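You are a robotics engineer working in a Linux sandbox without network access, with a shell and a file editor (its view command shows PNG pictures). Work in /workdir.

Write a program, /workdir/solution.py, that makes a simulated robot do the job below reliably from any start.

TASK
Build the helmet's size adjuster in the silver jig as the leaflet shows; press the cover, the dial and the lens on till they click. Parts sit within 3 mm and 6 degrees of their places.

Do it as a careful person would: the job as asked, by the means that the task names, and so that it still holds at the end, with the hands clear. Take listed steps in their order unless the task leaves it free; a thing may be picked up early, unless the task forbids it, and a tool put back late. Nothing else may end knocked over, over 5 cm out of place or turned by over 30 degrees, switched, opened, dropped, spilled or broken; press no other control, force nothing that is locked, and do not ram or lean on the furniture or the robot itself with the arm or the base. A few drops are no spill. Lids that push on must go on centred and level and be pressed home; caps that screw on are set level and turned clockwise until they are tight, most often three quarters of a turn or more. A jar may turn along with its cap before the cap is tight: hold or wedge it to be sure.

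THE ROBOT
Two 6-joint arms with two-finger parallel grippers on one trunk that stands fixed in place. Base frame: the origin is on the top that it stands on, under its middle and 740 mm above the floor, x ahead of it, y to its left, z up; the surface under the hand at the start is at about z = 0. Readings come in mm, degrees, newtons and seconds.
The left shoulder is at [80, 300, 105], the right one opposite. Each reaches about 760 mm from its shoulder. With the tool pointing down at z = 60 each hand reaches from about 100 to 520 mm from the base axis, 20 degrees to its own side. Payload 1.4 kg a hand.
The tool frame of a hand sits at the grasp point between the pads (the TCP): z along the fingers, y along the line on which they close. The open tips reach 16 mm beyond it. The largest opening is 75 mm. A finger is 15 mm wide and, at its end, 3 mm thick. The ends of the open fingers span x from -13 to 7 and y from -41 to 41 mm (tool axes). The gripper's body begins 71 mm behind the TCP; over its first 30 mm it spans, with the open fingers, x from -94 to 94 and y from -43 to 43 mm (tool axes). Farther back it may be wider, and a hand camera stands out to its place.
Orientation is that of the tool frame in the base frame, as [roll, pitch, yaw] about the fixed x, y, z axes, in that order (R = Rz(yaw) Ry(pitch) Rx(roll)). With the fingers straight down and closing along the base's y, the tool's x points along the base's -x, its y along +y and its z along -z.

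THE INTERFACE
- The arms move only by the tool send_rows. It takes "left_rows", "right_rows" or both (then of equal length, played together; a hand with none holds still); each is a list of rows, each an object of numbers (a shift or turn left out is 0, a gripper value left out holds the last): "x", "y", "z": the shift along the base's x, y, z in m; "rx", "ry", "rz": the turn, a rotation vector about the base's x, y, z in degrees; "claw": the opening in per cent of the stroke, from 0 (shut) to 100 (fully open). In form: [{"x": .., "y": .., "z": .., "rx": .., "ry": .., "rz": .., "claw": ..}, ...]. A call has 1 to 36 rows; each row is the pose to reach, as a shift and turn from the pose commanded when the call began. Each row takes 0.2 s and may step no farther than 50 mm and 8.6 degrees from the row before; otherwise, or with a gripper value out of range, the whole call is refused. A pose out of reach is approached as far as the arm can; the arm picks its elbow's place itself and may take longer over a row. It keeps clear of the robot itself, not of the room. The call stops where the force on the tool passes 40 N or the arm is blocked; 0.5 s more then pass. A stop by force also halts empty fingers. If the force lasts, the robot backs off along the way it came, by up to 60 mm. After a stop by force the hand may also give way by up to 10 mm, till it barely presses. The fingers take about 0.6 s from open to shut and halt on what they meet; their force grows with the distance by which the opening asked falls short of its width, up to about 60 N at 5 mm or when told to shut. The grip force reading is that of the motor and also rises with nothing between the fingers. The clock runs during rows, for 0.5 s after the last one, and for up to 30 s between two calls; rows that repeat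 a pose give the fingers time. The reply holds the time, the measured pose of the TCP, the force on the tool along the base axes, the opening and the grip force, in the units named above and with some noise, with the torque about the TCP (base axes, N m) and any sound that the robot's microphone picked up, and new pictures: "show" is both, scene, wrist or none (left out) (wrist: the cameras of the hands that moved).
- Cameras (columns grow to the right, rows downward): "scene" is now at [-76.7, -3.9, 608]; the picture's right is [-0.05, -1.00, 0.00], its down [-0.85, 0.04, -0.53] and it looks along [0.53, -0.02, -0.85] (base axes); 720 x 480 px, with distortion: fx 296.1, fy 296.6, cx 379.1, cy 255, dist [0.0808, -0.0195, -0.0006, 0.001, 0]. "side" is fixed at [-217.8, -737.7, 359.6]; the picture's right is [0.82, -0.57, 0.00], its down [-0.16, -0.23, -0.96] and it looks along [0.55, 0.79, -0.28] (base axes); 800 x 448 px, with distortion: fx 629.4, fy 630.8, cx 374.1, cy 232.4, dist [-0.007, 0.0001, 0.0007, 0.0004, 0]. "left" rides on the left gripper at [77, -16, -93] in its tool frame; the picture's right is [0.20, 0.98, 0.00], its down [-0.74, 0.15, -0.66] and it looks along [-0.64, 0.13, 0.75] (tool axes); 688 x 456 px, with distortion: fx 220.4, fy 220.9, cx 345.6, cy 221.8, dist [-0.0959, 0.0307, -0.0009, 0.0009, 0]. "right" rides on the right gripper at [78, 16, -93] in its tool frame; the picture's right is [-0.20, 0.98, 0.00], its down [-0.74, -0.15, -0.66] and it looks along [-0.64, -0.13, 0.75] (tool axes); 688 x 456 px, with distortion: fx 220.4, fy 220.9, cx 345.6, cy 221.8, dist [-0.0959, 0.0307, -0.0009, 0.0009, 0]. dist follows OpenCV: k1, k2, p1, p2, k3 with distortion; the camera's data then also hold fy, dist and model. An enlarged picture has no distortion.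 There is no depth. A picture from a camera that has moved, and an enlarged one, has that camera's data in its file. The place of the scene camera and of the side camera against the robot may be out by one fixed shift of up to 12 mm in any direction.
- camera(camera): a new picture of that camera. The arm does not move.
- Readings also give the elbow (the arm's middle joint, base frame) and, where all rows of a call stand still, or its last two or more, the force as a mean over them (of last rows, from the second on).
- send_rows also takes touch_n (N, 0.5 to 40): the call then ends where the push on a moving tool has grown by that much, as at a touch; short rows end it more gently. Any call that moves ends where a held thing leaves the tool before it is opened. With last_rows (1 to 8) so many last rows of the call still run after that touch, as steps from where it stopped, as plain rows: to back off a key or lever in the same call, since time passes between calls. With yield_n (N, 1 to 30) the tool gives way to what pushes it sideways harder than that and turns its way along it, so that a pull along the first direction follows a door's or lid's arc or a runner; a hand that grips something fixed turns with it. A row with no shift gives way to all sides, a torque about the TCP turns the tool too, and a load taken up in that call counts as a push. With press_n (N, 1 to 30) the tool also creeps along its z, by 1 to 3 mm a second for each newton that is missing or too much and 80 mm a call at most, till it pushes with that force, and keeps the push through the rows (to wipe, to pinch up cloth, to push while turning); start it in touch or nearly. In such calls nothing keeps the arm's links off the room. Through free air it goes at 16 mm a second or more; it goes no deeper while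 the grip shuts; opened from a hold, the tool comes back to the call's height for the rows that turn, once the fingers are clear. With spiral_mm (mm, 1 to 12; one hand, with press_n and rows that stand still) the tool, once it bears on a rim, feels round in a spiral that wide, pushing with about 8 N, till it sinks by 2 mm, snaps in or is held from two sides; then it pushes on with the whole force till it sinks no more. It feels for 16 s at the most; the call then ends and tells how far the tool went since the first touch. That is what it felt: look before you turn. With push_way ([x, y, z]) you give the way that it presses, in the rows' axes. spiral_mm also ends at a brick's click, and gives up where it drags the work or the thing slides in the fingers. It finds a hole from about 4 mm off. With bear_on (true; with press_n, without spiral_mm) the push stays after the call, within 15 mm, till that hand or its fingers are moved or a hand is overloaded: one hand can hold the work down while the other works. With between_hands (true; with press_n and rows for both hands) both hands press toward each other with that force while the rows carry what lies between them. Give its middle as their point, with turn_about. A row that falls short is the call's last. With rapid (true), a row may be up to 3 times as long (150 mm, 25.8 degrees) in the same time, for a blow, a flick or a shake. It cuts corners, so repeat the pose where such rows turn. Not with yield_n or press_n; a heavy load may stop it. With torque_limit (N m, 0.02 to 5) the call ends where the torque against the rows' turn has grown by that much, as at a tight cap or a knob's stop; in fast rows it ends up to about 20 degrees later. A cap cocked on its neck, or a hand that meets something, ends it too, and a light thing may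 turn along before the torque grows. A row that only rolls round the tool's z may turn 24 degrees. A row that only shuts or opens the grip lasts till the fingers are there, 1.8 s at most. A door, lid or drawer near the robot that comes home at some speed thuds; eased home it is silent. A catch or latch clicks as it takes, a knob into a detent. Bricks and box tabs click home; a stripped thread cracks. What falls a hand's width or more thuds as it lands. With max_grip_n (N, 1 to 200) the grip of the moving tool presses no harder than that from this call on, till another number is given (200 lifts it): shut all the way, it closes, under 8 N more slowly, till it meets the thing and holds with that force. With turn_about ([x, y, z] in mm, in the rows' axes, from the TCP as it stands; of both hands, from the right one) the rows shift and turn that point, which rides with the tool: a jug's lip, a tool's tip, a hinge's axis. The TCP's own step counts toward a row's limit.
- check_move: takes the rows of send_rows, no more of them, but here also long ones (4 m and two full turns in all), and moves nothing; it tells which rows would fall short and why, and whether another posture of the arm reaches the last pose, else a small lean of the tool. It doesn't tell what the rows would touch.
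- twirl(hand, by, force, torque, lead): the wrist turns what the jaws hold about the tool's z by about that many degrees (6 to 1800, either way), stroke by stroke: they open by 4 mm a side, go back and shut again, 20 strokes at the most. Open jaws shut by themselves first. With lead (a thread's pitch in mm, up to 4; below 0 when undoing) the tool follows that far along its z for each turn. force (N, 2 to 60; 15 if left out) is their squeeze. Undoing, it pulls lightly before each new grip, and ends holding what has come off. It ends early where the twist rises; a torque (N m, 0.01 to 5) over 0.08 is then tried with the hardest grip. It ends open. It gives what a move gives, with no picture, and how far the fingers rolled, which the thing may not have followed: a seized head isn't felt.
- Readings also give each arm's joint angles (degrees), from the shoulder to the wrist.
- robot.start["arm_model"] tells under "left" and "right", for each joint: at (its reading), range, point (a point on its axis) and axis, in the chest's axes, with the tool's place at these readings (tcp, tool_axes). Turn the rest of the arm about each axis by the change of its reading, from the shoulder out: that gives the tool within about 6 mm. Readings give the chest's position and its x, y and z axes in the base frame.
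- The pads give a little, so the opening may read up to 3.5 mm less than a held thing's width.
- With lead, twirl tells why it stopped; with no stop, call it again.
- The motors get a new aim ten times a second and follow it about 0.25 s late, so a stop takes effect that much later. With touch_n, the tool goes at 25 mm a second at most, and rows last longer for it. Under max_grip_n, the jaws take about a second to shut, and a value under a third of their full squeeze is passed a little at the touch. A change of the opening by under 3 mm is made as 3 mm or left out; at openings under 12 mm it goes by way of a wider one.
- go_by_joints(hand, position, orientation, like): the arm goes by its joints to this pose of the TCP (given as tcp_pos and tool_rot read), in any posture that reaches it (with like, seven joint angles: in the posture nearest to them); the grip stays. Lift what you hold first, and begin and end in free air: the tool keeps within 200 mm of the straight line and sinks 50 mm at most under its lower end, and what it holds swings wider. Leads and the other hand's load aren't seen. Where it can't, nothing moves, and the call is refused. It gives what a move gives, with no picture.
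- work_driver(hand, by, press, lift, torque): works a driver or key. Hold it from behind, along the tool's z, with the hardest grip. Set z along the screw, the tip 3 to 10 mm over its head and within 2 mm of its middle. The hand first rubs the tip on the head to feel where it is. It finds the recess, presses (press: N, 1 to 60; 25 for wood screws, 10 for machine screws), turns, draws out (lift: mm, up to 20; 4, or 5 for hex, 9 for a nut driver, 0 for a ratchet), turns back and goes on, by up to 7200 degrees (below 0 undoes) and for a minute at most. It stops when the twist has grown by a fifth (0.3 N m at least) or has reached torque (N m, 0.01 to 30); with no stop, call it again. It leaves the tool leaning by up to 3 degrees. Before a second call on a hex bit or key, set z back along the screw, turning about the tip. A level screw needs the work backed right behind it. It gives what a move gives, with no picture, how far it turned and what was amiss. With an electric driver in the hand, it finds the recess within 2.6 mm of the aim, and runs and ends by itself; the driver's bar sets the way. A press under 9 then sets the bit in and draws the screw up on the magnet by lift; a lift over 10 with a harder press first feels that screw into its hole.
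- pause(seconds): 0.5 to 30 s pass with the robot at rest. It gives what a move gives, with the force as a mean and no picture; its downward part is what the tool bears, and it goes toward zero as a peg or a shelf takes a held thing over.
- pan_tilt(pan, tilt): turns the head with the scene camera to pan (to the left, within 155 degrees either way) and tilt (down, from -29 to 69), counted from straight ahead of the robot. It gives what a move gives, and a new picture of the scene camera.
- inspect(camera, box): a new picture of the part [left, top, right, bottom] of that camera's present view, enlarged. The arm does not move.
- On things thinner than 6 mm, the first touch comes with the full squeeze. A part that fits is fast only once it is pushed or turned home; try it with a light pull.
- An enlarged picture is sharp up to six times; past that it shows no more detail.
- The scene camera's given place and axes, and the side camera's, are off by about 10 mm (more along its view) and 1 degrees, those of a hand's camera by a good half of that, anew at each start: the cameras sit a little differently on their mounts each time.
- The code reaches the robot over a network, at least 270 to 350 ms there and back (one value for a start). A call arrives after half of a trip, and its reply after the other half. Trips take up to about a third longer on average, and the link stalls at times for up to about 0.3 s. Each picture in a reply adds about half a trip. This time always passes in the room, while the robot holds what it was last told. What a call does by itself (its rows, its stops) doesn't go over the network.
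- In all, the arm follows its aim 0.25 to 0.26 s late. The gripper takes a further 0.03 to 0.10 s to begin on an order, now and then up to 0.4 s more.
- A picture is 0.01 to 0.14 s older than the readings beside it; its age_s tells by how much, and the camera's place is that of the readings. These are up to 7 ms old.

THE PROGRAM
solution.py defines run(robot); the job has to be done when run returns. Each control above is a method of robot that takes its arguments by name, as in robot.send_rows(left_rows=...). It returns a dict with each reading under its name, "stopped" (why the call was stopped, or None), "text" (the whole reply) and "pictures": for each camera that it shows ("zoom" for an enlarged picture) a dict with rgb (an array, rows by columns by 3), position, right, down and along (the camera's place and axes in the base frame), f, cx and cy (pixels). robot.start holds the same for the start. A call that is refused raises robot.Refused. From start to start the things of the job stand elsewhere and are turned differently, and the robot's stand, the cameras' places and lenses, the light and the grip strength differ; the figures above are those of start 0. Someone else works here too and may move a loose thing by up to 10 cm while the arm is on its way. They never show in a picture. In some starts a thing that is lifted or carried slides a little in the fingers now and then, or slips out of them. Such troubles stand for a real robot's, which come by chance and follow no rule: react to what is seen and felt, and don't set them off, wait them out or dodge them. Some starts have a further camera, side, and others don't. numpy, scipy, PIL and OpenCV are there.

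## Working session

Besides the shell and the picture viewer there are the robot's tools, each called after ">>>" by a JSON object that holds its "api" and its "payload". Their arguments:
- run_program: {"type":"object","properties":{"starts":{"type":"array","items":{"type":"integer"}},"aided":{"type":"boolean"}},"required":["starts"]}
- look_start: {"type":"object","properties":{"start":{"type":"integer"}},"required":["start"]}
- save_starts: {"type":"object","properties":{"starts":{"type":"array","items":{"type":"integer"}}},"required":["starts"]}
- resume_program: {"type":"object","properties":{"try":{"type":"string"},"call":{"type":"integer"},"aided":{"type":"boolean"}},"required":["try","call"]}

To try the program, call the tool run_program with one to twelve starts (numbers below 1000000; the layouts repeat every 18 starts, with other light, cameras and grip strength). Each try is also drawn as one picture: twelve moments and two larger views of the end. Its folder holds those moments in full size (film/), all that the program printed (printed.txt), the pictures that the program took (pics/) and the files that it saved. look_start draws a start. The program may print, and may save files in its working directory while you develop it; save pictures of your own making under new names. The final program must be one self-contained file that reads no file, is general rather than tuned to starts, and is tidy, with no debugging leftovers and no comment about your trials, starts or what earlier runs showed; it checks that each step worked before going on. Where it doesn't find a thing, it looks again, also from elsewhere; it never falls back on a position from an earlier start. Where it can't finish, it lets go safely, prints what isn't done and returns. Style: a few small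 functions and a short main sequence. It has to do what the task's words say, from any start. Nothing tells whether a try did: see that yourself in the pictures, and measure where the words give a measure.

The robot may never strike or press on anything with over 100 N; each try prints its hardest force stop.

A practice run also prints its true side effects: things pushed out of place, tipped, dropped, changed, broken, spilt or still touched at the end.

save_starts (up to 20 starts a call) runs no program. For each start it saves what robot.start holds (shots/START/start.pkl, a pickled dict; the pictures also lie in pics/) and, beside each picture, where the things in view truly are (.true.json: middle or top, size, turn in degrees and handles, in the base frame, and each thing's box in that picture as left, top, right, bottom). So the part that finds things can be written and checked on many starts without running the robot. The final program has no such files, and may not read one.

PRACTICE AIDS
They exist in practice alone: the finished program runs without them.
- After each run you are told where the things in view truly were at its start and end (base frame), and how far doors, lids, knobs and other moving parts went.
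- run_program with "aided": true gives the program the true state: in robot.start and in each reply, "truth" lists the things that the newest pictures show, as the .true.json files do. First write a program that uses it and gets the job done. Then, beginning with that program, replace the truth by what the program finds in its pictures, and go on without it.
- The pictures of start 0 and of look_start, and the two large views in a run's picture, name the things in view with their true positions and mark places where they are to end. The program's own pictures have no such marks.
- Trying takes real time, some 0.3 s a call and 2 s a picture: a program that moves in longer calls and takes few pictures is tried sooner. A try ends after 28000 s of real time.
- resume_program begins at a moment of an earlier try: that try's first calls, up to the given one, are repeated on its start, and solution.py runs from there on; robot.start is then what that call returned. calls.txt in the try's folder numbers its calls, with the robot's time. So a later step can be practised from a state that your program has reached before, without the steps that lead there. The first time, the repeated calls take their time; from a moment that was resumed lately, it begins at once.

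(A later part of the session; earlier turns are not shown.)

```bash
cd /workdir && ls && wc -l src/*.py && diff -r src src_024 | head -200
```

```text
an1.py
avg.py
build.py
c1.py
c2.py
c3.py
c4.py
c5.py
c6.py
c7.py
c8.py
crop.py
devv.py
e1.py
e2.py
ed.py
exp1.py
exp2.py
exp3.py
exp4.py
exp5.py
exp6.py
expcover.txt
gb.py
jig2.pkl
jig3.pkl
jigposes.pkl
lg.sh
mkpano.py
mont.py
ov.py
panos
par.sh
pics
q.py
rect.py
reg0.py
runs
shots
show.py
shp0.py
solution.py
src
src_014
src_017
src_022
src_024
start0
stats.py
t1.py
t2.py
t20.py
t21.py
t22.py
t23.py
t24.py
t25.py
t26.py
t27.py
t28.py
t29.py
t3.py
t30.py
t31.py
t32.py
t33.py
t34.py
t35.py
t36.py
t37.py
t38.py
t39.py
t4.py
t40.py
t5.py
t6.py
t7.py
v
worlds
  106 src/a_geom.py
  252 src/b_vision.py
  193 src/c_shapes.py
  223 src/d_arm.py
   45 src/dev0.py
   78 src/devlog.py
  205 src/e_find.py
  171 src/f_plan.py
  492 src/g_job.py
   51 src/kin0.py
 1816 total
diff -r src/e_find.py src_024/e_find.py
28,32d27
<     def apart(self, A, B):
<         """How far its middle at one pose is from its middle at another."""
<         middle = self.shape.corners().mean(axis=0)
<         return norm(apply(A, middle) - apply(B, middle))
< 
114c109
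<         """The poses at which the picture seems to show a thing, each with how clearly it does; the best first."""
---
>         """How clearly the picture shows a thing, and its most likely pose (or None)."""
130c125
<         fits, tried = [], []
---
>         fits, tried = [(0.35, None)], []
136c131
<                     T = view.slide(shape, self.set_down(shape, lying(T) if toppled(T) else T, supports), 4)[0]
---
>                     T = view.slide(shape, self.set_down(shape, T, supports), 4)[0]
142,146c137,138
<         found = []
<         for clarity, T in sorted(fits, key=FIRST, reverse=True):
<             if clarity > 0.35 and all(thing.apart(T, other) > 10 or toppled(T) != toppled(other) for _, other in found):
<                 found.append((clarity, T))
<         return found
---
>         self.fits = sorted(fits, key=lambda found: -found[0])  #DEV
>         return max(fits, key=FIRST)
diff -r src/f_plan.py src_024/f_plan.py
25c25
<     return backed(pose(R, (x, 0, z + lift) - R @ FINGERTIP), -np.interp(abs(tilt), (60, LYING), (0, 3.5)))
---
>     return backed(pose(R, (x, 0, z + lift) - R @ FINGERTIP), -np.interp(abs(tilt), (45, LYING), (0, 3.5)))
diff -r src/g_job.py src_024/g_job.py
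75,76c75,77
<                 found = search.find(thing, supports if thing in loose else [])
<                 thing.clarity, thing.pose = max([(thing.clarity, thing.pose), *found], key=FIRST)
---
>                 clarity, T = search.find(thing, supports if thing in loose else [])
>                 if T is not None and clarity > thing.clarity:
>                     thing.clarity, thing.pose = clarity, T
108,109c109,110
<         for thing in self.leaflet, self.jig, *self.trays, *self.parts:
<             if thing.clarity >= 1 and thing.distance(place) < 280:
---
>         for thing in self.jig, *self.trays, *self.parts:
>             if thing.clarity >= 1 and norm(thing.pose[:3, 3] - place) < 330:
125,127c126,128
<                 found = search.find(part, known)[:3]
<                 log_scout(search.view, part, known, *(found + [(0, None)])[0])  #DEV
<                 leads = [(T, 0.55 if clarity < SURE else 0.4, 15) for clarity, T in found if clarity > 0.55]
---
>                 clarity, found = search.find(part, known)
>                 log_scout(search.view, part, known, clarity, found)  #DEV
>                 leads = [(found, 0.55 if clarity < 1.1 else 0.4, 15)] if clarity > 0.6 else []
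131,132c132,133
<                     if sight_part(arm, part, T, least) and part.apart(T, part.pose) < within:
<                         part.clarity, part.misses = SURE, []
---
>                     if sight_part(arm, part, T, least) and norm(gap(T, part.pose)[:3]) < within:
>                         part.clarity, part.misses = max(SURE, clarity), []
```

```bash
cd /workdir && cat src/g_job.py
```

```text
# ---------------------------------------------------------------- keeping track of the bench

PARKED = (120, 280, 180)  # swing outward, radius and height of the wrist
ASIDE = PARKED, (0, 380, 175)
SWEEP = [(x, y, 0) for x in (50, 220, 400) for y in (-480, -290, -100, 100, 290, 480) if (x, abs(y)) != (50, 290)]
SURE = 1.2        # a part that showed less clearly than this is looked at from nearby first
CONFIRMED = 0.47  # a thing counts as seen where this share of its edges shows


@dataclass
class Held:
    arm: Arm
    part: Part
    hold: np.ndarray    # the part's pose in the tool frame
    share: float = 1.0  # the share of its edges that showed there

    def pose(self):
        return self.arm.pose() @ self.hold

    def tool_for(self, T, height=0.0):
        return raised(T @ inv(self.hold), height)


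class Bench:
    """The robot, and what it knows of the things before it."""

    def __init__(self, robot):
        self.arms = [Arm(robot, side) for side in ("left", "right")]
        self.scene, self.scene_error = Camera(robot, "scene"), np.eye(4)
        self.stand, self.leaflet, self.jig, *self.trays = fixtures()
        self.parts = parts()
        self.things = [self.stand, self.leaflet, self.jig, *self.trays, *self.parts]
        self.planner = Planner(self.arms, self.things)
        self.held = None
        robot.pan_tilt(pan=0, tilt=60)

    def loose(self):
        return [part for part in self.parts if not part.fitted]

    def screens(self, but=None):
        """The parts on and over the jig, as what may hide something there."""
        placed = [(part, self.held.pose() if self.held and self.held.part is part else part.pose)
                  for part in self.parts if part is not but and part.pose is not None]
        return [(part.detail, T, -0.2 if but and part.fitted else 0.7) for part, T in placed
                if self.jig.distance(T[:3, 3]) < 90]

    def go(self, arm, goal, opening=None):
        load = (self.held.part, self.held.hold) if self.held and self.held.arm is arm else ()
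        arm.follow(self.planner.route(arm, goal, *load), opening)
        log_arm(arm, "go room %.0f" % self.planner.route_room, gap(goal, arm.pose()))  #DEV

    def park(self, arm, place=PARKED):
        goal = arm.tool([place[0] * arm.sign, *place[1:], 0, 0, 0])
        if norm(gap(arm.pose(), goal)) > 40:
            self.go(arm, goal)

    def overview(self):
        """A picture of the whole bench, tied to the base frame by the arms' base plates."""
        view = self.scene.panorama()
        T, share = locate(self.stand.shape, view, np.eye(4), 50, (12, 12, 15, 0.7, 0.7, 1), 2)
        log("  stand %.2f" % share, gap(np.eye(4), T))  #DEV
        if share > 0.65:
            self.scene_error = T
        view.T = inv(self.scene_error) @ view.T
        return view

    def search(self, view):
        """Look in a view for all that hasn't been seen clearly; the plain grey parts come last."""
        search = Search(view, [(self.stand.shape, np.eye(4), -20)] + [(arm.bulk(), np.eye(4), 0) for arm in self.arms])
        loose, supports = sorted(self.loose(), key=lambda part: part.colour is None), []
        for thing in [thing for thing in self.things if thing not in loose] + loose:
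            if thing.clarity < 1:
                found = search.find(thing, supports if thing in loose else [])
                thing.clarity, thing.pose = max([(thing.clarity, thing.pose), *found], key=FIRST)
            if thing.clarity > 0:
                search.claim(thing)
                if thing is self.leaflet:
                    search.masks.append((thing.shape, thing.pose, 0))
                elif thing not in loose or thing.edge and thing.colour:
                    supports.append(thing)
        log_search(self, view)  #DEV

    def survey(self, wanted):
        """Find the loose things anew, with the arms in one place after the other till the wanted ones are clear."""
        for thing in self.leaflet, *self.loose():
            thing.clarity = 0.0
        for place in ASIDE:
            for arm in self.arms:
                self.park(arm, place)
            self.search(self.overview())
            if all(thing.clarity >= 1 for thing in wanted):
                break
        if self.jig.pose is None:
            raise Trouble("the jig isn't to be seen")
        self.jig.pose = upright((*self.jig.pose[:2, 3], 0), yaw_of(self.jig.pose) % 180 - 180)
        bands = [part for part in self.loose() if part.rests is PROPPED and part.clarity >= 1]
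        poses = sorted((band.pose for band in bands), key=lambda T: norm(gap(T, self.jig.pose)[:2]))
        for band, T in zip(bands, poses):
            band.pose = T

    def search_below(self, arm, place):
        """A search in the hand camera's view of a place, and the things that are known to lie there."""
        view = arm.look(around(place, 130))
        masks = [(self.stand.shape, np.eye(4), -20), (self.leaflet.shape, self.leaflet.pose, 0), *view.screens]
        search, known = Search(view, [mask for mask in masks if mask[1] is not None]), []
        for thing in self.leaflet, self.jig, *self.trays, *self.parts:
            if thing.clarity >= 1 and thing.distance(place) < 280:
                T, share = locate(thing.shape, view, thing.pose, 18, (8, 8, 3, 1.5, 1.5, 3))
                known.append(replace(thing, pose=T if share > 0.4 else thing.pose))
                search.claim(known[-1])
        return search, known

    def scout(self, part):
        """Look for a part with the hands' cameras: first where it seemed to be, then all over the bench."""
        last, part.clarity = part.pose, 0.0
        guess = (self.jig.pose if last is None else last)[:3, 3] * (1, 1, 0)
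        for place in sorted([guess, *np.array(SWEEP, float)], key=lambda place: norm(place - guess)):
            arm = min(self.arms, key=lambda arm: norm(arm.shoulder - place))
            self.employ(arm)
            for lookout in itertools.islice(self.planner.lookouts(arm, place), 1):
                self.go(arm, lookout, 75)
                search, known = self.search_below(arm, place)
                found = search.find(part, known)[:3]
                log_scout(search.view, part, known, *(found + [(0, None)])[0])  #DEV
                leads = [(T, 0.55 if clarity < SURE else 0.4, 15) for clarity, T in found if clarity > 0.55]
                if place is guess and last is not None:
                    leads.append((last, 0.55, 35))
                for T, least, within in leads:
                    if sight_part(arm, part, T, least) and part.apart(T, part.pose) < within:
                        part.clarity, part.misses = SURE, []
                        return
                part.pose = last
        raise Trouble(f"the {part.name} isn't to be seen")

    def sight_jig(self, arm, rough=False):
        """Correct the arm by where its camera shows the jig."""
        jig = self.jig
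        view = arm.look(jig.extent(jig.pose, 15 if rough else 0), self.screens())
        seen, share = (jig.pose, 0) if rough else locate(jig.shape, view, jig.pose, 8, (3, 3, 1.5, 0.7, 0.7, 1), 1)
        if share < 0.6:
            wider = locate(jig.shape, view, jig.pose, 35, (10, 10, 5, 2, 2, 4), 10)
            seen, share = max((seen, share), wider, key=SECOND)
        log_fit("jig", view, jig.shape, jig.pose, seen, share)  #DEV
        if share < CONFIRMED:
            raise Trouble("the jig doesn't look as it should")
        arm.correct(seen, jig.pose)

    def looks_at_jig(self, arm):
        """Take the empty hand to one place after the other from which its camera sees the jig."""
        for lookout in itertools.islice(self.planner.lookouts(arm, self.jig.pose[:3, 3]), 3):
            self.go(arm, lookout, 75)
            yield

    def employ(self, arm):
        """Get the other arm out of the way, and let this one take its bearings if it has none."""
        self.park(next(other for other in self.arms if other is not arm))
        if arm.oriented:
            return
        for _ in self.looks_at_jig(arm):
            with contextlib.suppress(Trouble):
                arm.calibrate()
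                self.sight_jig(arm, rough=True)
                arm.oriented = True
                log("  error", arm.side, arm.error)  #DEV
                return
        raise Trouble(f"the {arm.side} arm can't take its bearings")


# ---------------------------------------------------------------- picking up and setting down

def gripping(arm, part):
    return -5 < arm.opening() - part.grip[2] < 3


def leans_of(part, T):
    """Other ways, as turns in its own frame, in which a part may rest that is thought to be at T."""
    if toppled(T):
        return [rot(T[2, :3], a) for a in (0, 10, -10, 180, 170, -170)]
    roll, pitch = np.minimum(12, 400 / np.abs(part.shape.points).max(axis=0)[1::-1])
    leans = [rot("x", a) for a in (0, roll, -roll)] + [rot("y", a) for a in (pitch, -pitch)]
    return leans + [R @ rot("z", 180) for R in leans if part.rests is PROPPED]


def sight_part(arm, part, T, least=CONFIRMED, rough=True):
    """Measure with the hand's camera where a part lies that is expected at T. Returns whether it showed."""
    T = lying(T) if toppled(T) else T
    shape, view = part.looks(T), arm.look(part.extent(T, 28 if rough else 5))
    if rough:
        seen, share = locate(shape, view, T, 32, (10, 10, 7, 3, 3, 4), 12 if part.round else 6, leans_of(part, T))
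    else:
        seen, share = locate(shape, view, T, 4, (2, 2, 1, 1.5, 1.5, 2), 12 * toppled(T))
    log_fit(part.name + (" rough" if rough else " fine"), view, shape, T, seen, share)  #DEV
    if share < least:
        part.misses.append(T[:3, 3])
    else:
        part.pose = lying(seen) if toppled(T) else seen
    return share >= least


def sight_held(held, view):
    """Measure how a part sits in the fingers; if it doesn't show as well as before, it may have slid."""
    shape, expected = held.part.looks(held.pose()), held.pose()
    seen, share = fit(shape, [view], expected, (0.7, 0.7, 0.5, 1, 1, 1), (3, 2, 1.5, 1, 1))
    if share < 0.9 * held.share:
        leans = [rot(held.hold[1, :3], angle) for angle in (0, 5, -5, 11, -11, 18, -18)]
        seen, share = max((seen, share), locate(shape, view, expected, 8, [2] * 6, 0, leans), key=SECOND)
    log_fit(held.part.name + " held", view, shape, expected, seen, share)  #DEV
    if share < CONFIRMED or not gripping(held.arm, held.part):
        raise Trouble(f"the {held.part.name} isn't held as it should be")
    held.hold, held.share = inv(held.arm.pose()) @ seen, share


def approach(bench, part):
    """Bring an open hand just over a part. Returns the arm, and the grasp."""
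    clear = part.shape.corners()[:, 2].max() - part.grip[1] + 3
    for _ in range(3):
        arm, grasp, _ = bench.planner.pick(part, bench.jig.pose)
        log_plan(bench, part, arm, grasp)  #DEV
        bench.employ(arm)
        thought = part.pose
        part.attempts.append((arm, thought @ grasp))
        bench.go(arm, backed(thought @ grasp, clear + 20), part.grip[2] + GAP)
        if not sight_part(arm, part, thought):
            break
        twist = upright((0, 0, 0), -yaw_of(inv(thought) @ part.pose) * part.round)
        T = part.pose @ twist @ grasp
        if norm(gap(thought, part.pose @ twist)) < 12 and arm.slack(T, backed(T, clear)) > 1:
            arm.settle(backed(T, clear), 1.5, 2, 1.5)
            return arm, twist @ grasp
        part.attempts.pop()
    raise Trouble(f"the {part.name} isn't where it seemed to be")


def take(bench, part):
    """Pick a part up."""
    arm, grasp = approach(bench, part)
    if not sight_part(arm, part, part.pose, rough=False):
        raise Trouble(f"the {part.name} isn't where it was")
    arm.move(backed(part.pose @ grasp, 3), 0.3)
    arm.settle(part.pose @ grasp, 1.0, 0.8, 1.2, tries=8)
    held = Held(arm, part, inv(arm.pose()) @ part.pose)
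    log_arm(arm, "grasp", gap(part.pose @ grasp, arm.pose()))  #DEV
    if norm(gap(part.pose @ grasp, arm.pose())[:3]) > 4:
        raise Trouble(f"the fingers don't get round the {part.name}")
    arm.grip(0)
    log_arm(arm, "shut")  #DEV
    if not gripping(arm, part):
        raise Trouble(f"the fingers missed the {part.name}")
    bench.held = held
    arm.move(raised(arm.pose(), 28))
    sight_held(held, arm.look(part.extent(held.pose(), 6)))
    part.attempts.pop()
    return held


def let_go(bench):
    arm, part = bench.held.arm, bench.held.part
    arm.ease()
    arm.grip(max(arm.opening() + 6, part.grip[2] + GAP))
    log_arm(arm, "open")  #DEV
    bench.held = None
    arm.move(backed(arm.pose(), 32))


def set_down(bench, held):
    """Put the held part in a free place on the bench."""
    arm, goal = held.arm, bench.planner.spot(held.arm, held.part, held.hold, bench.jig.pose)
    log("  spot", goal[:3, 3], round(yaw_of(goal)), round(tilt_of(goal)))  #DEV
    bench.go(arm, held.tool_for(goal, 28))
    arm.settle(held.tool_for(goal, 7), 3, 2, 3)
    for _ in range(3):
        if arm.load() < 3:
            arm.press(3, rows=6)
            log_arm(arm, "touch", gap(goal, held.pose()))  #DEV
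    held.part.pose = at_rest(held.pose())
    let_go(bench)


def free_hands(bench):
    """Put down what is held, and take the hands away from the work."""
    held = bench.held
    if held:
        held.part.pose = at_rest(held.pose())
        held.arm.ease()
        held.arm.move(raised(held.arm.pose(), 25))
        if held.arm.opening() > 3:
            set_down(bench, held)
        bench.held = None
    for arm in bench.arms:
        if arm.pose()[2, 3] < 70:
            arm.ease()
            arm.grip(arm.opening() + 8)
            arm.move(backed(arm.pose(), 32))


# ---------------------------------------------------------------- building

PROBES = [rot("z", 137.5 * k) @ (0.45 * math.sqrt(k), 0, 0) for k in range(24)]  # a spiral round the aim


def sight_seated(bench, part, view, reach):
    """Where a part in the jig shows if it sits at the height that is expected, and the share of its edges that show."""
    view.screens += bench.screens(but=part)
    doubt = 0.7, 0.7, 0.1, 0.1, 0.1, 3 if part.round else 1
    seen, share = locate(part.detail, view, part.pose, reach, doubt, 12 * part.round)
    log_fit(part.name + " seated", view, part.detail, part.pose, seen, share)  #DEV
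    return upright((*seen[:2, 3], part.pose[2, 3]), yaw_of(seen)), share


def align(bench, held, goal, height):
    """Bring the held part to this height over its seat, looking at the jig, at the part and at what it goes onto,
    till the looks tell nothing new. Returns the seat."""
    arm, part = held.arm, held.part
    base = next((other for other in bench.parts if other.name == part.onto), None)
    for _ in range(3):
        arm.settle(held.tool_for(goal, height), 1.2, 1.5, 1.0, tries=4)
        before = held.pose()
        bench.sight_jig(arm)
        view = arm.look(np.r_[part.extent(held.pose(), 6), part.extent(raised(goal, -8), 6)])
        sight_held(held, view)
        if arm.slack(held.tool_for(goal), held.tool_for(goal, height)) < 1 or lean_of(inv(held.hold)) > 24:
            raise Trouble(f"the {part.name} has turned in the fingers")
        if base:
            T, share = sight_seated(bench, base, view, 1)
            if share > CONFIRMED and norm(gap(bench.jig.pose, T)[:2]) < 2:
                base.pose = T
            goal = moved(goal, gap(goal, base.pose)[:3] * (1, 1, 0))
        if norm(gap(before, held.pose())) < 2:
            break
    return goal


def lower(held, goal):
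    """Lower the held part till it bears on something; twist a round one that catches. Returns whether it went in."""
    arm, part = held.arm, held.part

    def home():
        miss = gap(goal, held.pose())
        return miss[2] < (3.5 if part.push else 2.5) and norm(miss[:2]) < 4.5

    arm.settle(held.tool_for(goal, part.entry + 3), 0.5, 1.2, 0.4, tries=5)
    log_arm(arm, "ready", gap(goal, held.pose()))  #DEV
    for height in np.linspace(part.entry + 3, 0, math.ceil(part.entry / 6 + 1.5))[1:]:
        if arm.load() < 4:
            arm.move(held.tool_for(goal, height), 0.15)
            log_arm(arm, "down %.0f" % height, gap(goal, held.pose()))  #DEV
    arm.press(6)
    log_arm(arm, "press", gap(goal, held.pose()))  #DEV
    if part.round and not home():
        arm.wring(held.pose()[:3, 3], 6)
        log_arm(arm, "wring", gap(goal, held.pose()))  #DEV
    return home()


def insert(bench, held, goal):
    """Put the held part into its seat and let go of it. If it catches, lift it and try a little to the side."""
    arm, part = held.arm, held.part
    top = max(apply(thing.pose, thing.shape.corners())[:, 2].max() for thing in bench.things
              if thing is bench.jig or thing in bench.parts and thing.fitted)
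    hover = max(part.entry + 16, top - goal[2, 3] + 10)
    bench.go(arm, held.tool_for(goal, hover))
    goal = align(bench, held, goal, hover)
    for offset in PROBES:
        log("  probe", offset)  #DEV
        goal = align(bench, held, goal, part.entry + 4)
        if lower(held, moved(goal, offset)):
            part.pose = goal
            return let_go(bench)
        arm.ease()
        arm.move(raised(arm.pose(), 5))
    raise Trouble(f"the {part.name} won't go in")


def sits_right(bench, arm, part):
    """Look whether a part sits in its seat; one that sits too high or askew seems to lie to the side."""
    goal = part.pose
    part.pose = raised(goal, 1.2 * bool(part.push and not arm.clicked))
    bench.sight_jig(arm)
    T, share = sight_seated(bench, part, arm.look(part.extent(part.pose, 10)), 5 if part.round else 18)
    miss = gap(part.pose, T)
    in_place = norm(gap(bench.jig.pose @ part.seat, T)[:2]) < 2.6
    right = share > CONFIRMED and in_place and (part.round or abs(miss[5]) < 4)
    part.pose = upright(goal[:3, 3] + 0.7 * miss[:3], yaw_of(T)) if right else goal
    return right


def press_home(arm, part):
    """Press on the middle of a part with the fingertips till it clicks."""
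    opening, level = part.push
    turns = [downward(yaw, tilt) for yaw in range(0, 360, 15) for tilt in (0, 8, 16)]
    T = min((pose(R, apply(part.pose, (0, 0, level)) - R @ FINGERTIP) for R in turns),
            key=lambda T: strain(arm, T, raised(T, 25)) + lean_of(T) + 0.1 * norm(gap(T, arm.pose())[3:]))
    arm.follow(arm.between(arm.pose(), raised(T, 22), 0.5), opening)
    arm.settle(raised(T, 5), 0.8, 1.5, 3)
    for force, rows in (5, 6), (14, 6), (24, 8), (30, 14):
        if not arm.clicked:
            arm.press(force, rows)
            log_arm(arm, "push %d" % force, gap(T, arm.pose()))  #DEV
    for _ in range(5):
        if not arm.clicked and arm.load() < 35 and not arm.reply["stopped"]:
            arm.send([np.r_[0, 0, -2.0 * k, 0, 0, 0] for k in (1, 2, 2)])
            log_arm(arm, "more", gap(T, arm.pose()))  #DEV
    arm.ease()
    log_arm(arm, "eased", gap(T, arm.pose()))  #DEV
    arm.move(raised(arm.pose(), 25))


def finish(bench, arm, part):
    """See that a part sits in its seat, and press it till it clicks if it has to; if in doubt, look from elsewhere."""
    for _ in itertools.chain([None], bench.looks_at_jig(arm)):
        with contextlib.suppress(Trouble):
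            if sits_right(bench, arm, part):
                if part.push and not arm.clicked:
                    press_home(arm, part)
                if arm.clicked or not part.push:
                    break
        log("  DOUBT", part.name)  #DEV
    else:
        if not (part.push and arm.clicked):
            raise Trouble(f"the {part.name} doesn't sit right")
    part.fitted, part.clarity = True, math.inf


def doubtful(part):
    return part.clarity < SURE or part.missed_at(part.pose)


def advance(bench, part):
    """Carry a part, or one that is in its way, to its next place."""
    planner, jig = bench.planner, bench.jig.pose
    if doubtful(part) or toppled(part.pose):
        bench.scout(part)
    blocker = (planner.in_the_way(part, part.pose, 0) or planner.in_the_way(part, raised(jig @ part.seat, -5), 5)
               or planner.pick(part, jig)[2])
    if blocker and doubtful(blocker):
        return bench.scout(blocker)
    held = take(bench, blocker or part)
    cost, goal, blocker = planner.seating(held.arm, held.part, held.hold, jig)
    log("  seating %.0f" % cost, blocker and blocker.name)  #DEV
    if held.part is not part or cost == math.inf or blocker:
        return set_down(bench, held)
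    held.arm.clicked = False
    insert(bench, held, goal)
    finish(bench, held.arm, part)


def fit_part(bench, part):
    look_again = part.clarity < SURE
    for _ in range(14):
        try:
            if look_again:
                free_hands(bench)
                bench.survey([part])
                look_again = False
            snapshot(bench, part)  #DEV
            advance(bench, part)
        except Trouble as trouble:
            print(f"Trying again, as {trouble}.")
            log("TROUBLE", trouble)  #DEV
            look_again = True
        if part.fitted:
            return
    raise Trouble(f"the {part.name} could not be fitted")


def withdraw(bench):
    """Leave the hands empty and clear of the work."""
    for _ in range(3):
        with contextlib.suppress(Trouble):
            free_hands(bench)
            for arm in bench.arms:
                bench.park(arm)
            return
    print("The hands could not be taken clear.")


def run(robot):
    robot = Counted(robot)  #DEV
    if RESUME: return resume(robot)  #DEV
    bench = Bench(robot)
    try:
        bench.survey(bench.things)
        for part in bench.parts:
            log("==", part.name, "t=%.0f" % max(a.reply["clock"] for a in bench.arms))  #DEV
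            fit_part(bench, part)
        print("The size adjuster is built.")
    except Trouble as trouble:
        print(f"Stopped, as {trouble}. Not fitted:", ", ".join(part.name for part in bench.loose()))
    withdraw(bench)
    log("end t=%.0f" % max(a.reply["clock"] for a in bench.arms))  #DEV
```

```bash
cd /workdir && cat src/e_find.py src/f_plan.py
```

```text
# ---------------------------------------------------------------- finding things in a picture of the bench

LEANING = LEVEL + tuple(rot(rot("z", a)[0], 22) for a in range(0, 360, 45))
PROPPED = (tuple(rot("y", pitch) for pitch in (0, 6, -6, 12, -12, 17, -17))
           + tuple(rot("y", pitch) @ rot("x", roll) for pitch in (0, 8, -8) for roll in (22, -22, 48, -48)))
TOPPLED = LEVEL + tuple(rot("z", a) @ rot("y", LYING) for a in range(0, 360, 15))


@dataclass(eq=False)
class Thing:
    name: str
    shape: Shape
    colour: tuple = None  # least and greatest hue, saturation and brightness, against the bench top
    edge: float = 0.0     # it shows a straight edge at least this long (0: it is round)
    rests: tuple = LEVEL  # the ways in which it may lie
    pose: np.ndarray = None
    clarity: float = 0.0  # how well it showed there; from 1 on there is little doubt
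    misses: list = field(default_factory=list)  # places where a closer look didn't find it

    def distance(self, points):
        return self.shape.distance(apply(inv(self.pose), points))

    def missed_at(self, T):
        return sum(norm(T[:2, 3] - place[:2]) < 15 for place in self.misses)

    def apart(self, A, B):
        """How far its middle at one pose is from its middle at another."""
        middle = self.shape.corners().mean(axis=0)
        return norm(apply(A, middle) - apply(B, middle))

    def extent(self, T, margin):
        return around(apply(T, self.shape.corners()), margin)


class Search:
    """Finds things in a view, one after the other; the edges of those found no longer count for the rest."""

    def __init__(self, view, masks):
        self.view, self.masks = view, masks
        self.claimed = np.zeros(view.rgb.shape[:2], np.uint8)
        grid = np.mgrid[:view.size[0]:12, :view.size[1]:12].reshape(2, -1).T
        bench = grid[self.in_range(view.on_level(grid, 0))]
        white = np.median(view.rgb[bench[:, 1], bench[:, 0]], axis=0)
        self.hsv = cv2.cvtColor(cv2.GaussianBlur(np.float32(view.rgb / white), (0, 0), 1), cv2.COLOR_RGB2HSV)
        self.scale = view.f / np.median(view.project(view.on_level(bench, 0))[1][:, 2])
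        grey = np.uint8(np.clip(view.rgb.mean(axis=2) / white.mean() * 160, 0, 255))
        self.segments = cv2.createLineSegmentDetector(cv2.LSD_REFINE_STD, 0.8, 0.6, 0.8).detect(grey)[0]

    def in_sight(self, points):
        eye = self.view.T[:3, 3]
        return ~np.any([shape.hides(apply(inv(T), points + (0, 0, 6)), apply(inv(T), eye), grow)
                        for shape, T, grow in self.masks], axis=0)

    def in_range(self, points):
        return (points[:, 0] > -30) & (points[:, 0] < 670) & (np.abs(points[:, 1]) < 600) & self.in_sight(points)

    def at(self, image, pixels):
        u, v = np.clip(pixels, 0, self.view.size - 1).astype(int).T
        return image[v, u]

    def claim(self, thing):
        points = apply(thing.pose, self.view.visible(thing.shape, thing.pose)[0])
        for pixel in self.view.project(points)[0].astype(int):
            cv2.circle(self.claimed, pixel, 3, 1, -1)
        for _, _, corners in thing.shape.solids:
            hull = cv2.convexHull(np.int32(self.view.project(apply(thing.pose, corners))[0]))
            cv2.polylines(self.claimed, [hull], True, 1, 5)
        rows, columns = np.nonzero(self.claimed)
        self.view.maps[:, rows // 2 + MAP_BORDER, columns // 2 + MAP_BORDER] = 0

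    def likeness(self, thing):
        """For each pixel, the share of its surroundings that has the thing's colour, or else has edges."""
        if thing.colour is None:
            image = cv2.resize(self.view.maps.max(axis=0)[MAP_BORDER:-MAP_BORDER, MAP_BORDER:-MAP_BORDER],
                               self.view.size)
        else:
            hue, low, high = self.hsv[..., 0], *np.reshape(thing.colour, (3, 2)).T
            image = ((hue - low[0]) % 360 <= high[0] - low[0]) & cv2.inRange(self.hsv[..., 1:], low[1:], high[1:]) > 0
        return cv2.GaussianBlur(np.float32(image), (0, 0), 6 * self.scale)

    def spot_guesses(self, thing, likeness):
        spots = likeness - cv2.blur(likeness, (int(60 * self.scale),) * 2)
        peaks = np.argwhere((spots == cv2.dilate(spots, np.ones((15, 15), np.uint8))) & (spots > 0.04))[:, ::-1]
        peaks = peaks[self.in_range(self.view.on_level(peaks, 5))]
        for pixel in peaks[np.argsort(-self.at(spots, peaks))[:8 if thing.colour else 50]]:
            for R in thing.rests:
                yield pixel, R

    def edge_guesses(self, thing):
        for ends in np.reshape(self.segments, (-1, 2, 2)):
            a, b = self.view.on_level(ends, 5)
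            if norm(a - b) < thing.edge or not self.in_range((a + b)[None] / 2)[0]:
                continue
            if self.at(self.claimed, np.linspace(*ends, 10)).mean() > 0.7:
                continue
            nx, ny, nz = np.cross(*self.view.rays(ends))
            for R, sense in itertools.product(thing.rests, (-1, 1)):
                swing = math.acos(np.clip(-nz * R[2, 0] / R[0, 0] / math.hypot(nx, ny), -1, 1))
                yield ends.mean(axis=0), rot("z", math.degrees(math.atan2(ny, nx) + sense * swing)) @ R

    def set_down(self, shape, T, supports):
        """T moved along the line of sight to the lowest place where the shape sinks into nothing."""
        sight, points = T[:3, 3] - self.view.T[:3, 3], apply(T, np.r_[shape.points[::3], shape.points[::3] + (0, 0, 2)])
        lifts = np.arange(0, 30, 0.5) - apply(T, shape.corners())[:, 2].min()
        near = [thing for thing in supports if thing.distance(points).min() < 30]
        for step in np.outer(lifts, sight / sight[2]):
            if all(thing.distance(points + step).min() > -1 for thing in near):
                break
        return moved(T, step)

    def find(self, thing, supports):
        """The poses at which the picture seems to show a thing, each with how clearly it does; the best first."""
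        view, shape, likeness = self.view, thing.shape, self.likeness(thing)
        middle, corners = shape.points.mean(axis=0), shape.corners()

        def weighed(T, within):
            T, evidence = view.slide(shape, T, within)
            centre = apply(T, middle[None])
            tint = min(1, self.at(likeness, view.project(centre)[0])[0] / 0.15) if thing.colour else 1
            facing = min(1, T[:3, 2] @ unit(view.T[:3, 3] - centre[0]) / 0.5) if thing.edge else 1
            odds = (1 if tilt_of(T) < 18 else 0.9) * 0.7 ** thing.missed_at(T)
            return evidence * tint * facing * odds * self.in_range(centre)[0], T

        rough, reach = [], np.abs(corners).max() - thing.edge / 2 + 5 if thing.edge else 6 + 0.6 * corners.max()
        for pixel, R in self.edge_guesses(thing) if thing.edge else self.spot_guesses(thing, likeness):
            T = pose(R, view.on_level(pixel, (R @ middle)[2] - (corners @ R[2]).min())[0] - R @ middle)
            rough.append(weighed(T, reach))
        fits, tried = [], []
        for _, T in sorted(rough, key=FIRST, reverse=True):
            if len(tried) < 12 and all(norm(gap(T, other)) > 4 for other in tried):
                tried.append(T)
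                tilt, rise = (5, 8) if thing.rests is PROPPED else (0.3, 0.5) if tilt_of(T) < 1 else (4, 2)
                for rise, spreads in (rise, (4, 3, 2)), (1, (2, 1.5, 1, 1)):
                    T = view.slide(shape, self.set_down(shape, lying(T) if toppled(T) else T, supports), 4)[0]
                    T, share = fit(shape, [view], T, (4, 4, rise, tilt, tilt, 5), spreads)
                if getattr(self, 'verbose', 0): print(thing.name, T[:3, 3], round(yaw_of(T)), round(tilt_of(T)), round(share, 2), round(weighed(T, 0)[0], 1), self.in_sight(apply(T, corners)).mean())  #DEV
                if share > 0.4:
                    shown = self.in_sight(apply(T, corners)).mean()
                    fits.append((weighed(T, 0)[0] * share * shown ** 2 / (1.15 * math.sqrt(corners.max())), T))
        found = []
        for clarity, T in sorted(fits, key=FIRST, reverse=True):
            if clarity > 0.35 and all(thing.apart(T, other) > 10 or toppled(T) != toppled(other) for _, other in found):
                found.append((clarity, T))
        return found


@dataclass(eq=False)
class Part(Thing):
    detail: Shape = None     # its shape for close looks
    profile: Shape = None    # the same, when it lies on its side
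    seat: np.ndarray = None  # its place in the jig
    turns: tuple = (0,)      # the turns that leave it looking the same
    grip: tuple = None       # where the fingertips take it (x, z), and its width there
    entry: float = 0.0       # this high above its seat it begins to go in
    onto: str = None         # the part that centres it
    push: tuple = None       # for pressing it till it clicks: the fingers' opening, and the level that they bear on
    fitted: bool = False
    attempts: list = field(default_factory=list)  # arm and tool pose of each pick that hasn't succeeded

    @property
    def round(self):
        return not self.edge

    def looks(self, T):
        return self.profile if self.profile and toppled(T) else self.detail


def fixtures():
    return [Thing("robot", stand_shape(), pose=np.eye(4), clarity=math.inf),
            Thing("leaflet", leaflet_shape(), edge=150),
            Thing("jig", jig_shape(), edge=100),
            Thing("rail tray", rail_tray_shape(), (200, 228, 0.11, 0.3, 0.3, 0.85), edge=60),
            Thing("peg tray", peg_tray_shape(), (200, 228, 0.11, 0.3, 0.2, 0.85), edge=60)]


def parts():
    """The parts, in the leaflet's order."""
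    def part(name, detail, colour, seat, grip, entry, turns=tuple(range(0, 360, 15)), shape=None, **more):
        return Part(name, shape or detail, colour, detail=detail, seat=upright(seat[:3], seat[3]), turns=turns,
                    grip=grip, entry=entry, **more)

    return [
        part("housing", housing_shape(), (0, 360, 0, 0.15, 0, 0.56), (0, 0, 12, 0), (0, 3, 32.2), 6,
             turns=(0, 180), edge=25),
        part("left band", band_shape(), None, (-50.4, 0, 14.7, 0), (-13.4, 6, 12.1), 10.2,
             turns=(0,), rests=PROPPED, edge=40),
        part("right band", band_shape(), None, (50.4, 0, 17.3, 180), (-13.4, 6, 12.1), 7.6,
             turns=(0,), rests=PROPPED, edge=40),
        part("pinion", pinion_shape(), None, (0, 0, 14.5, 0), (0, 11, 11.7), 23.5,
             shape=sketch(3, (6.7, 0.8, 7.6), (5.7, 7.6, 23.2)), rests=TOPPLED, onto="housing",
             profile=pinion_shape(bore=2.84, root=5.85, tip=7.14, gear=(0.4, 7.6))),
        part("cover", cover_shape(), (190, 210, 0.22, 1, 0.4, 2), (0, 0, 15.9, 0), (0, 3.5, 38.8), 14.5,
             turns=(0, 180), edge=25, onto="pinion", push=(21, 9.8)),
        part("ratchet ring", ring_shape(), (14, 35, 0.35, 1, 0.4, 2), (0, 0, 25.85, 0), (0, 1.8, 24.4), 12,
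             shape=sketch(6.6, (11.6, 0.5, 6.8)), rests=LEANING, onto="pinion"),
        part("spacer", spacer_shape(), (33, 52, 0.35, 1, 0.3, 1.5), (0, 0, 32.85, 0), (0, 1, 19), 5,
             rests=LEANING, onto="pinion"),
        part("dial", dial_shape(), (262, 292, 0.14, 1, 0.3, 2), (0, 0, 26.9, 0), (0, 7, 36), 11,
             onto="ratchet ring", push=(0, 15)),
        part("lamp board", board_shape(), (115, 155, 0.13, 1, 0.3, 2), (0, 0, 41.8, 0), (0, 5, 20.8), 4.2,
             onto="dial"),
        part("lens", lens_shape(), (345, 372, 0.4, 1, 0.4, 2), (0, 0, 45.9, 0), (0, 2.5, 29), 6.7,
             onto="dial", push=(0, 12))]


# ---------------------------------------------------------------- choosing grasps, places and routes

GAP = 11.0       # the open fingers are this much wider than a part
REGRASP = 30.0   # the cost of setting a part down to take it anew; costs are about degrees of tilt


@functools.cache
def hand_points(shut, opening):
    """Points on the fingers, all along their stroke, and on the gripper's body; and the room that each needs."""
    profile = [(5.6, 16), (0, 16), (-5.2, 16), (-10.7, 10.4), (-16, 4.8), (-27, -7), (-38, -20), (-50, -32),
               (5.6, 8), (5.6, 0), (5.6, -10), (5.6, -30), (5.6, -52), (-8, 3), (-14, -10)]
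    fingers = [(x, k * y, z) for x, z in profile for k in (-1, 1)
               for y in np.linspace(shut / 2 + 1, opening / 2 + np.interp(-z, (-16, 10.7, 53), (2.8, 7.6, 25.2)), 3)]
    body = list(itertools.product(spaced(94, 14), spaced(43, 15), [-71]))
    body += itertools.product((-94, 0, 94), (-43, 43), [-105])
    return np.array(fingers + body), np.r_[np.zeros(len(fingers)), np.full(len(body), 12.0)]


def grasp_of(part, yaw, tilt):
    """The tool's pose in the frame of a part; a hand that takes it from the side reaches past its axis."""
    R, lift = downward(yaw, tilt), 5.5 * abs(math.sin(math.radians(tilt)))
    x, z, _ = part.grip
    return backed(pose(R, (x, 0, z + lift) - R @ FINGERTIP), -np.interp(abs(tilt), (60, LYING), (0, 3.5)))


def lean_of(T):
    """How far a tool pose leans from pointing straight down."""
    return 180 - tilt_of(T)


def strain(arm, T, *others):
    """How awkward a tool pose is for an arm, which also has to reach the other poses."""
    slack = arm.slack(T, *others)
    if slack < 1.5:
        return math.inf
    _, radius, _, _, _, roll = arm.posture(T)
    return max(0, 10 - slack) + 12 * max(0, 3.5 - slack) + 0.02 * abs(roll) + 0.02 * abs(radius - 300)


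class Planner:
    def __init__(self, arms, things):
        self.arms, self.things = arms, things

    def others(self, part, loose=False):
        return [thing for thing in self.things if thing is not part and thing.pose is not None
                and (not loose or isinstance(thing, Part) and not thing.fitted)]

    def room(self, arm, T, part, opening, load=()):
        """How near the arm and a load (points, tool frame) come to anything but the part, and to what."""
        points, margins = hand_points(part.grip[2] if part else 0, opening)
        bones = arm.bones(T)
        limbs = np.linspace(bones[1:-1], bones[2:], 4).reshape(-1, 3)
        points = np.vstack([apply(T, np.vstack([points, *load])) + (0, 0, 3), limbs])
        margins = np.r_[margins, np.zeros(len(points) - len(margins) - len(limbs)), np.full(len(limbs), 50)]
        gaps = [((thing.distance(points) - margins).min(), thing) for thing in self.others(part)]
        return min(gaps + [((points[:, 2] - margins).min(), None)], key=FIRST)

    def crowding(self, arm, T, part):
        """The cost of a tight fit for the open hand, and the loose part to be moved first, if there is one."""
        room, thing = self.room(arm, T, part, part.grip[2] + GAP)
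        if room < 0.5 and thing in self.others(part, loose=True):
            return 25, thing
        return 7 * max(0, 4 - room) if room > -15 else math.inf, None

    def in_the_way(self, part, T, margin):
        """A loose part that would come within margin of this one, on its way up from T."""
        points = np.vstack([apply(raised(T, height), part.shape.points[::4]) for height in (5, 10, 15)])
        return next((thing for thing in self.others(part, loose=True) if thing.distance(points).min() < margin), None)

    def seating(self, arm, part, hold, jig):
        """Cost and pose for putting a part, held in this way, into the jig; and the part in the way of the hand."""
        goals = [jig @ part.seat @ upright((0, 0, 0), turn) for turn in part.turns]
        lean = lean_of(goals[0] @ inv(hold))
        costs = [(strain(arm, T, raised(T, part.entry + 22)), goal) for goal in goals for T in [goal @ inv(hold)]]
        cost, goal = min(costs, key=FIRST)
        if lean > 21 or cost == math.inf:
            return math.inf, None, None
        crowding, blocker = self.crowding(arm, goal @ inv(hold), part)
        return (cost + lean + crowding if crowding < 28 else math.inf), goal, blocker

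    def grasps(self, part, place, jig):
        """Every arm and kind of grasp for a part that lies at a place, with the cost of what follows the pick."""
        tilts = (60, -60, LYING, -LYING) if toppled(place) else (0, 8, -8, 16, -16, 24, -24, 28, -28, 32, -32, 40)
        for arm, yaw, tilt in itertools.product(self.arms, (0,) if len(part.turns) > 1 else (0, 180), tilts):
            grasp, regrasp = grasp_of(part, yaw, tilt), REGRASP + abs(tilt) + 60 * (abs(tilt) > 70)
            cost, _, blocker = self.seating(arm, part, inv(grasp), jig)
            yield (arm, grasp, cost, blocker) if cost < regrasp + 25 * bool(blocker) else (arm, grasp, regrasp, None)

    def best_pick(self, part, place, grasps):
        """Cost, arm, grasp and the part in the way, for the best way to take a part that lies at a place."""
        options, best = [], (math.inf, None, None, None)
        for (arm, grasp, later, blocker), turn in itertools.product(grasps, part.turns):
            grasp = upright((0, 0, 0), turn) @ grasp
            T = place @ grasp
            cost = later + 0.3 * lean_of(T) + strain(arm, T, backed(T, 40), raised(T, 22))
            cost += sum(25 for other, tried in part.attempts if other is arm and norm(gap(tried, T)) < 25)
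            options.append((cost, arm, grasp, blocker))
        for cost, arm, grasp, blocker in sorted(options, key=FIRST):
            if cost < best[0]:
                crowding, neighbour = self.crowding(arm, place @ grasp, part)
                best = min(best, (cost + crowding, arm, grasp, neighbour or blocker), key=FIRST)
        return best

    def pick(self, part, jig):
        """The best arm and grasp for a part, and the part that has to be moved first, if any."""
        cost, *choice = self.best_pick(part, part.pose, list(self.grasps(part, part.pose, jig)))
        if cost == math.inf:
            raise Trouble(f"the {part.name} is out of reach")
        self.cost = cost  #DEV
        return choice

    def spot(self, arm, part, hold, jig):
        """A free place on the bench for a part held in this way, from which it can well be taken further.
        A part that is held aslant is put down leaning, one that is held from the side is put down lying."""
        slant = lean_of(inv(hold))
        lean = rot(unit(np.cross(inv(hold)[:3, 2], (0, 0, -1))), slant if slant > 70 else np.clip(slant - 39, 0, 20))
        grasps = list(self.grasps(part, pose(lean), jig))
        least = min(later for _, _, later, _ in grasps)
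        grasps = [(other, grasp, later - least, None) for other, grasp, later, _ in grasps if later < least + 25]
        here, outline, options = arm.pose()[:2, 3], part.shape.points[::5], []
        due = next(thing for thing in self.things if isinstance(thing, Part) and not thing.fitted)
        for x, y in itertools.product(range(130, 470, 30), range(-420, 421, 30)):
            if min(thing.distance(np.array([(x, y, 2.0)])).min() for thing in self.others(part)) > 32:
                way = 0.02 * norm(here - (x, y)) + 0.02 * norm(jig[:2, 3] - (x, y))
                way += 0.3 * max(0, 180 - norm(due.pose[:2, 3] - (x, y))) * (due is not part)
                for yaw in range(0, 360, 20):
                    goal = upright((x, y, 0), yaw) @ pose(lean, (0, 0, -(outline @ lean[2]).min()))
                    options.append((way + strain(arm, goal @ inv(hold), raised(goal @ inv(hold), 40)), yaw, goal))
        best, onward = (math.inf, None), {}
        for cost, yaw, goal in sorted(options, key=FIRST):
            if cost >= best[0]:
                break
            key = (*goal[:2, 3], 0 if part.round and not toppled(goal) else yaw)
            if key not in onward:
                room = min(thing.distance(apply(goal, outline) + (0, 0, 1)).min() for thing in self.others(part))
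                onward[key] = 0.5 * max(0, 35 - room) + 10 * max(0, 15 - room)
                if cost + onward[key] < best[0]:
                    onward[key] += min(60, self.best_pick(part, at_rest(goal), grasps)[0])
            if cost + onward[key] < best[0]:
                cost += onward[key] + self.crowding(arm, raised(goal @ inv(hold), 2), part)[0]
                best = min(best, (cost, goal), key=FIRST)
        if best[1] is None:
            raise Trouble(f"there is no free place for the {part.name}")
        return best[1]

    def lookouts(self, arm, place):
        """Tool poses from which the hand's camera looks down on a place, the handiest first."""
        options = [(strain(arm, T) + 0.1 * back, T) for yaw in range(0, 360, 30) for back in range(0, 250, 60)
                   for T in [pose(downward(yaw), place * (1, 1, 0) + rot("z", yaw) @ (-back, 0, 95))]]
        for cost, T in sorted(options, key=FIRST):
            if cost < math.inf and self.room(arm, T, None, 75)[0] > 30:
                yield T

    def route(self, arm, goal, part=None, hold=None):
        """Tool poses up, across and down to the goal, as low as is safe."""
        load = [] if hold is None else [apply(hold, part.shape.points[::12])]
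        start, best = arm.pose(), (-math.inf, None)
        for radius, height in itertools.product((None, 300, 230), (55, 80, 105, 135)):
            ends = [arm.lifted(T, height, radius) for T in (start, goal)]
            ways = [arm.lifted(start, height), *ends, arm.lifted(goal, height)]
            across = [T for A, B in zip(ways, ways[1:]) for T in arm.between(A, B)]
            room = min([self.room(arm, T, part if load else None, 50, load)[0] if arm.slack(T) > 0 else -50
                        for T in across], default=math.inf)
            if room > best[0]:
                best = room, arm.between(start, ways[0], 0.6) + across + arm.between(ways[-1], goal, 0.6)
            if room > 22:
                break
        self.route_room = best[0]  #DEV
        return best[1]
```

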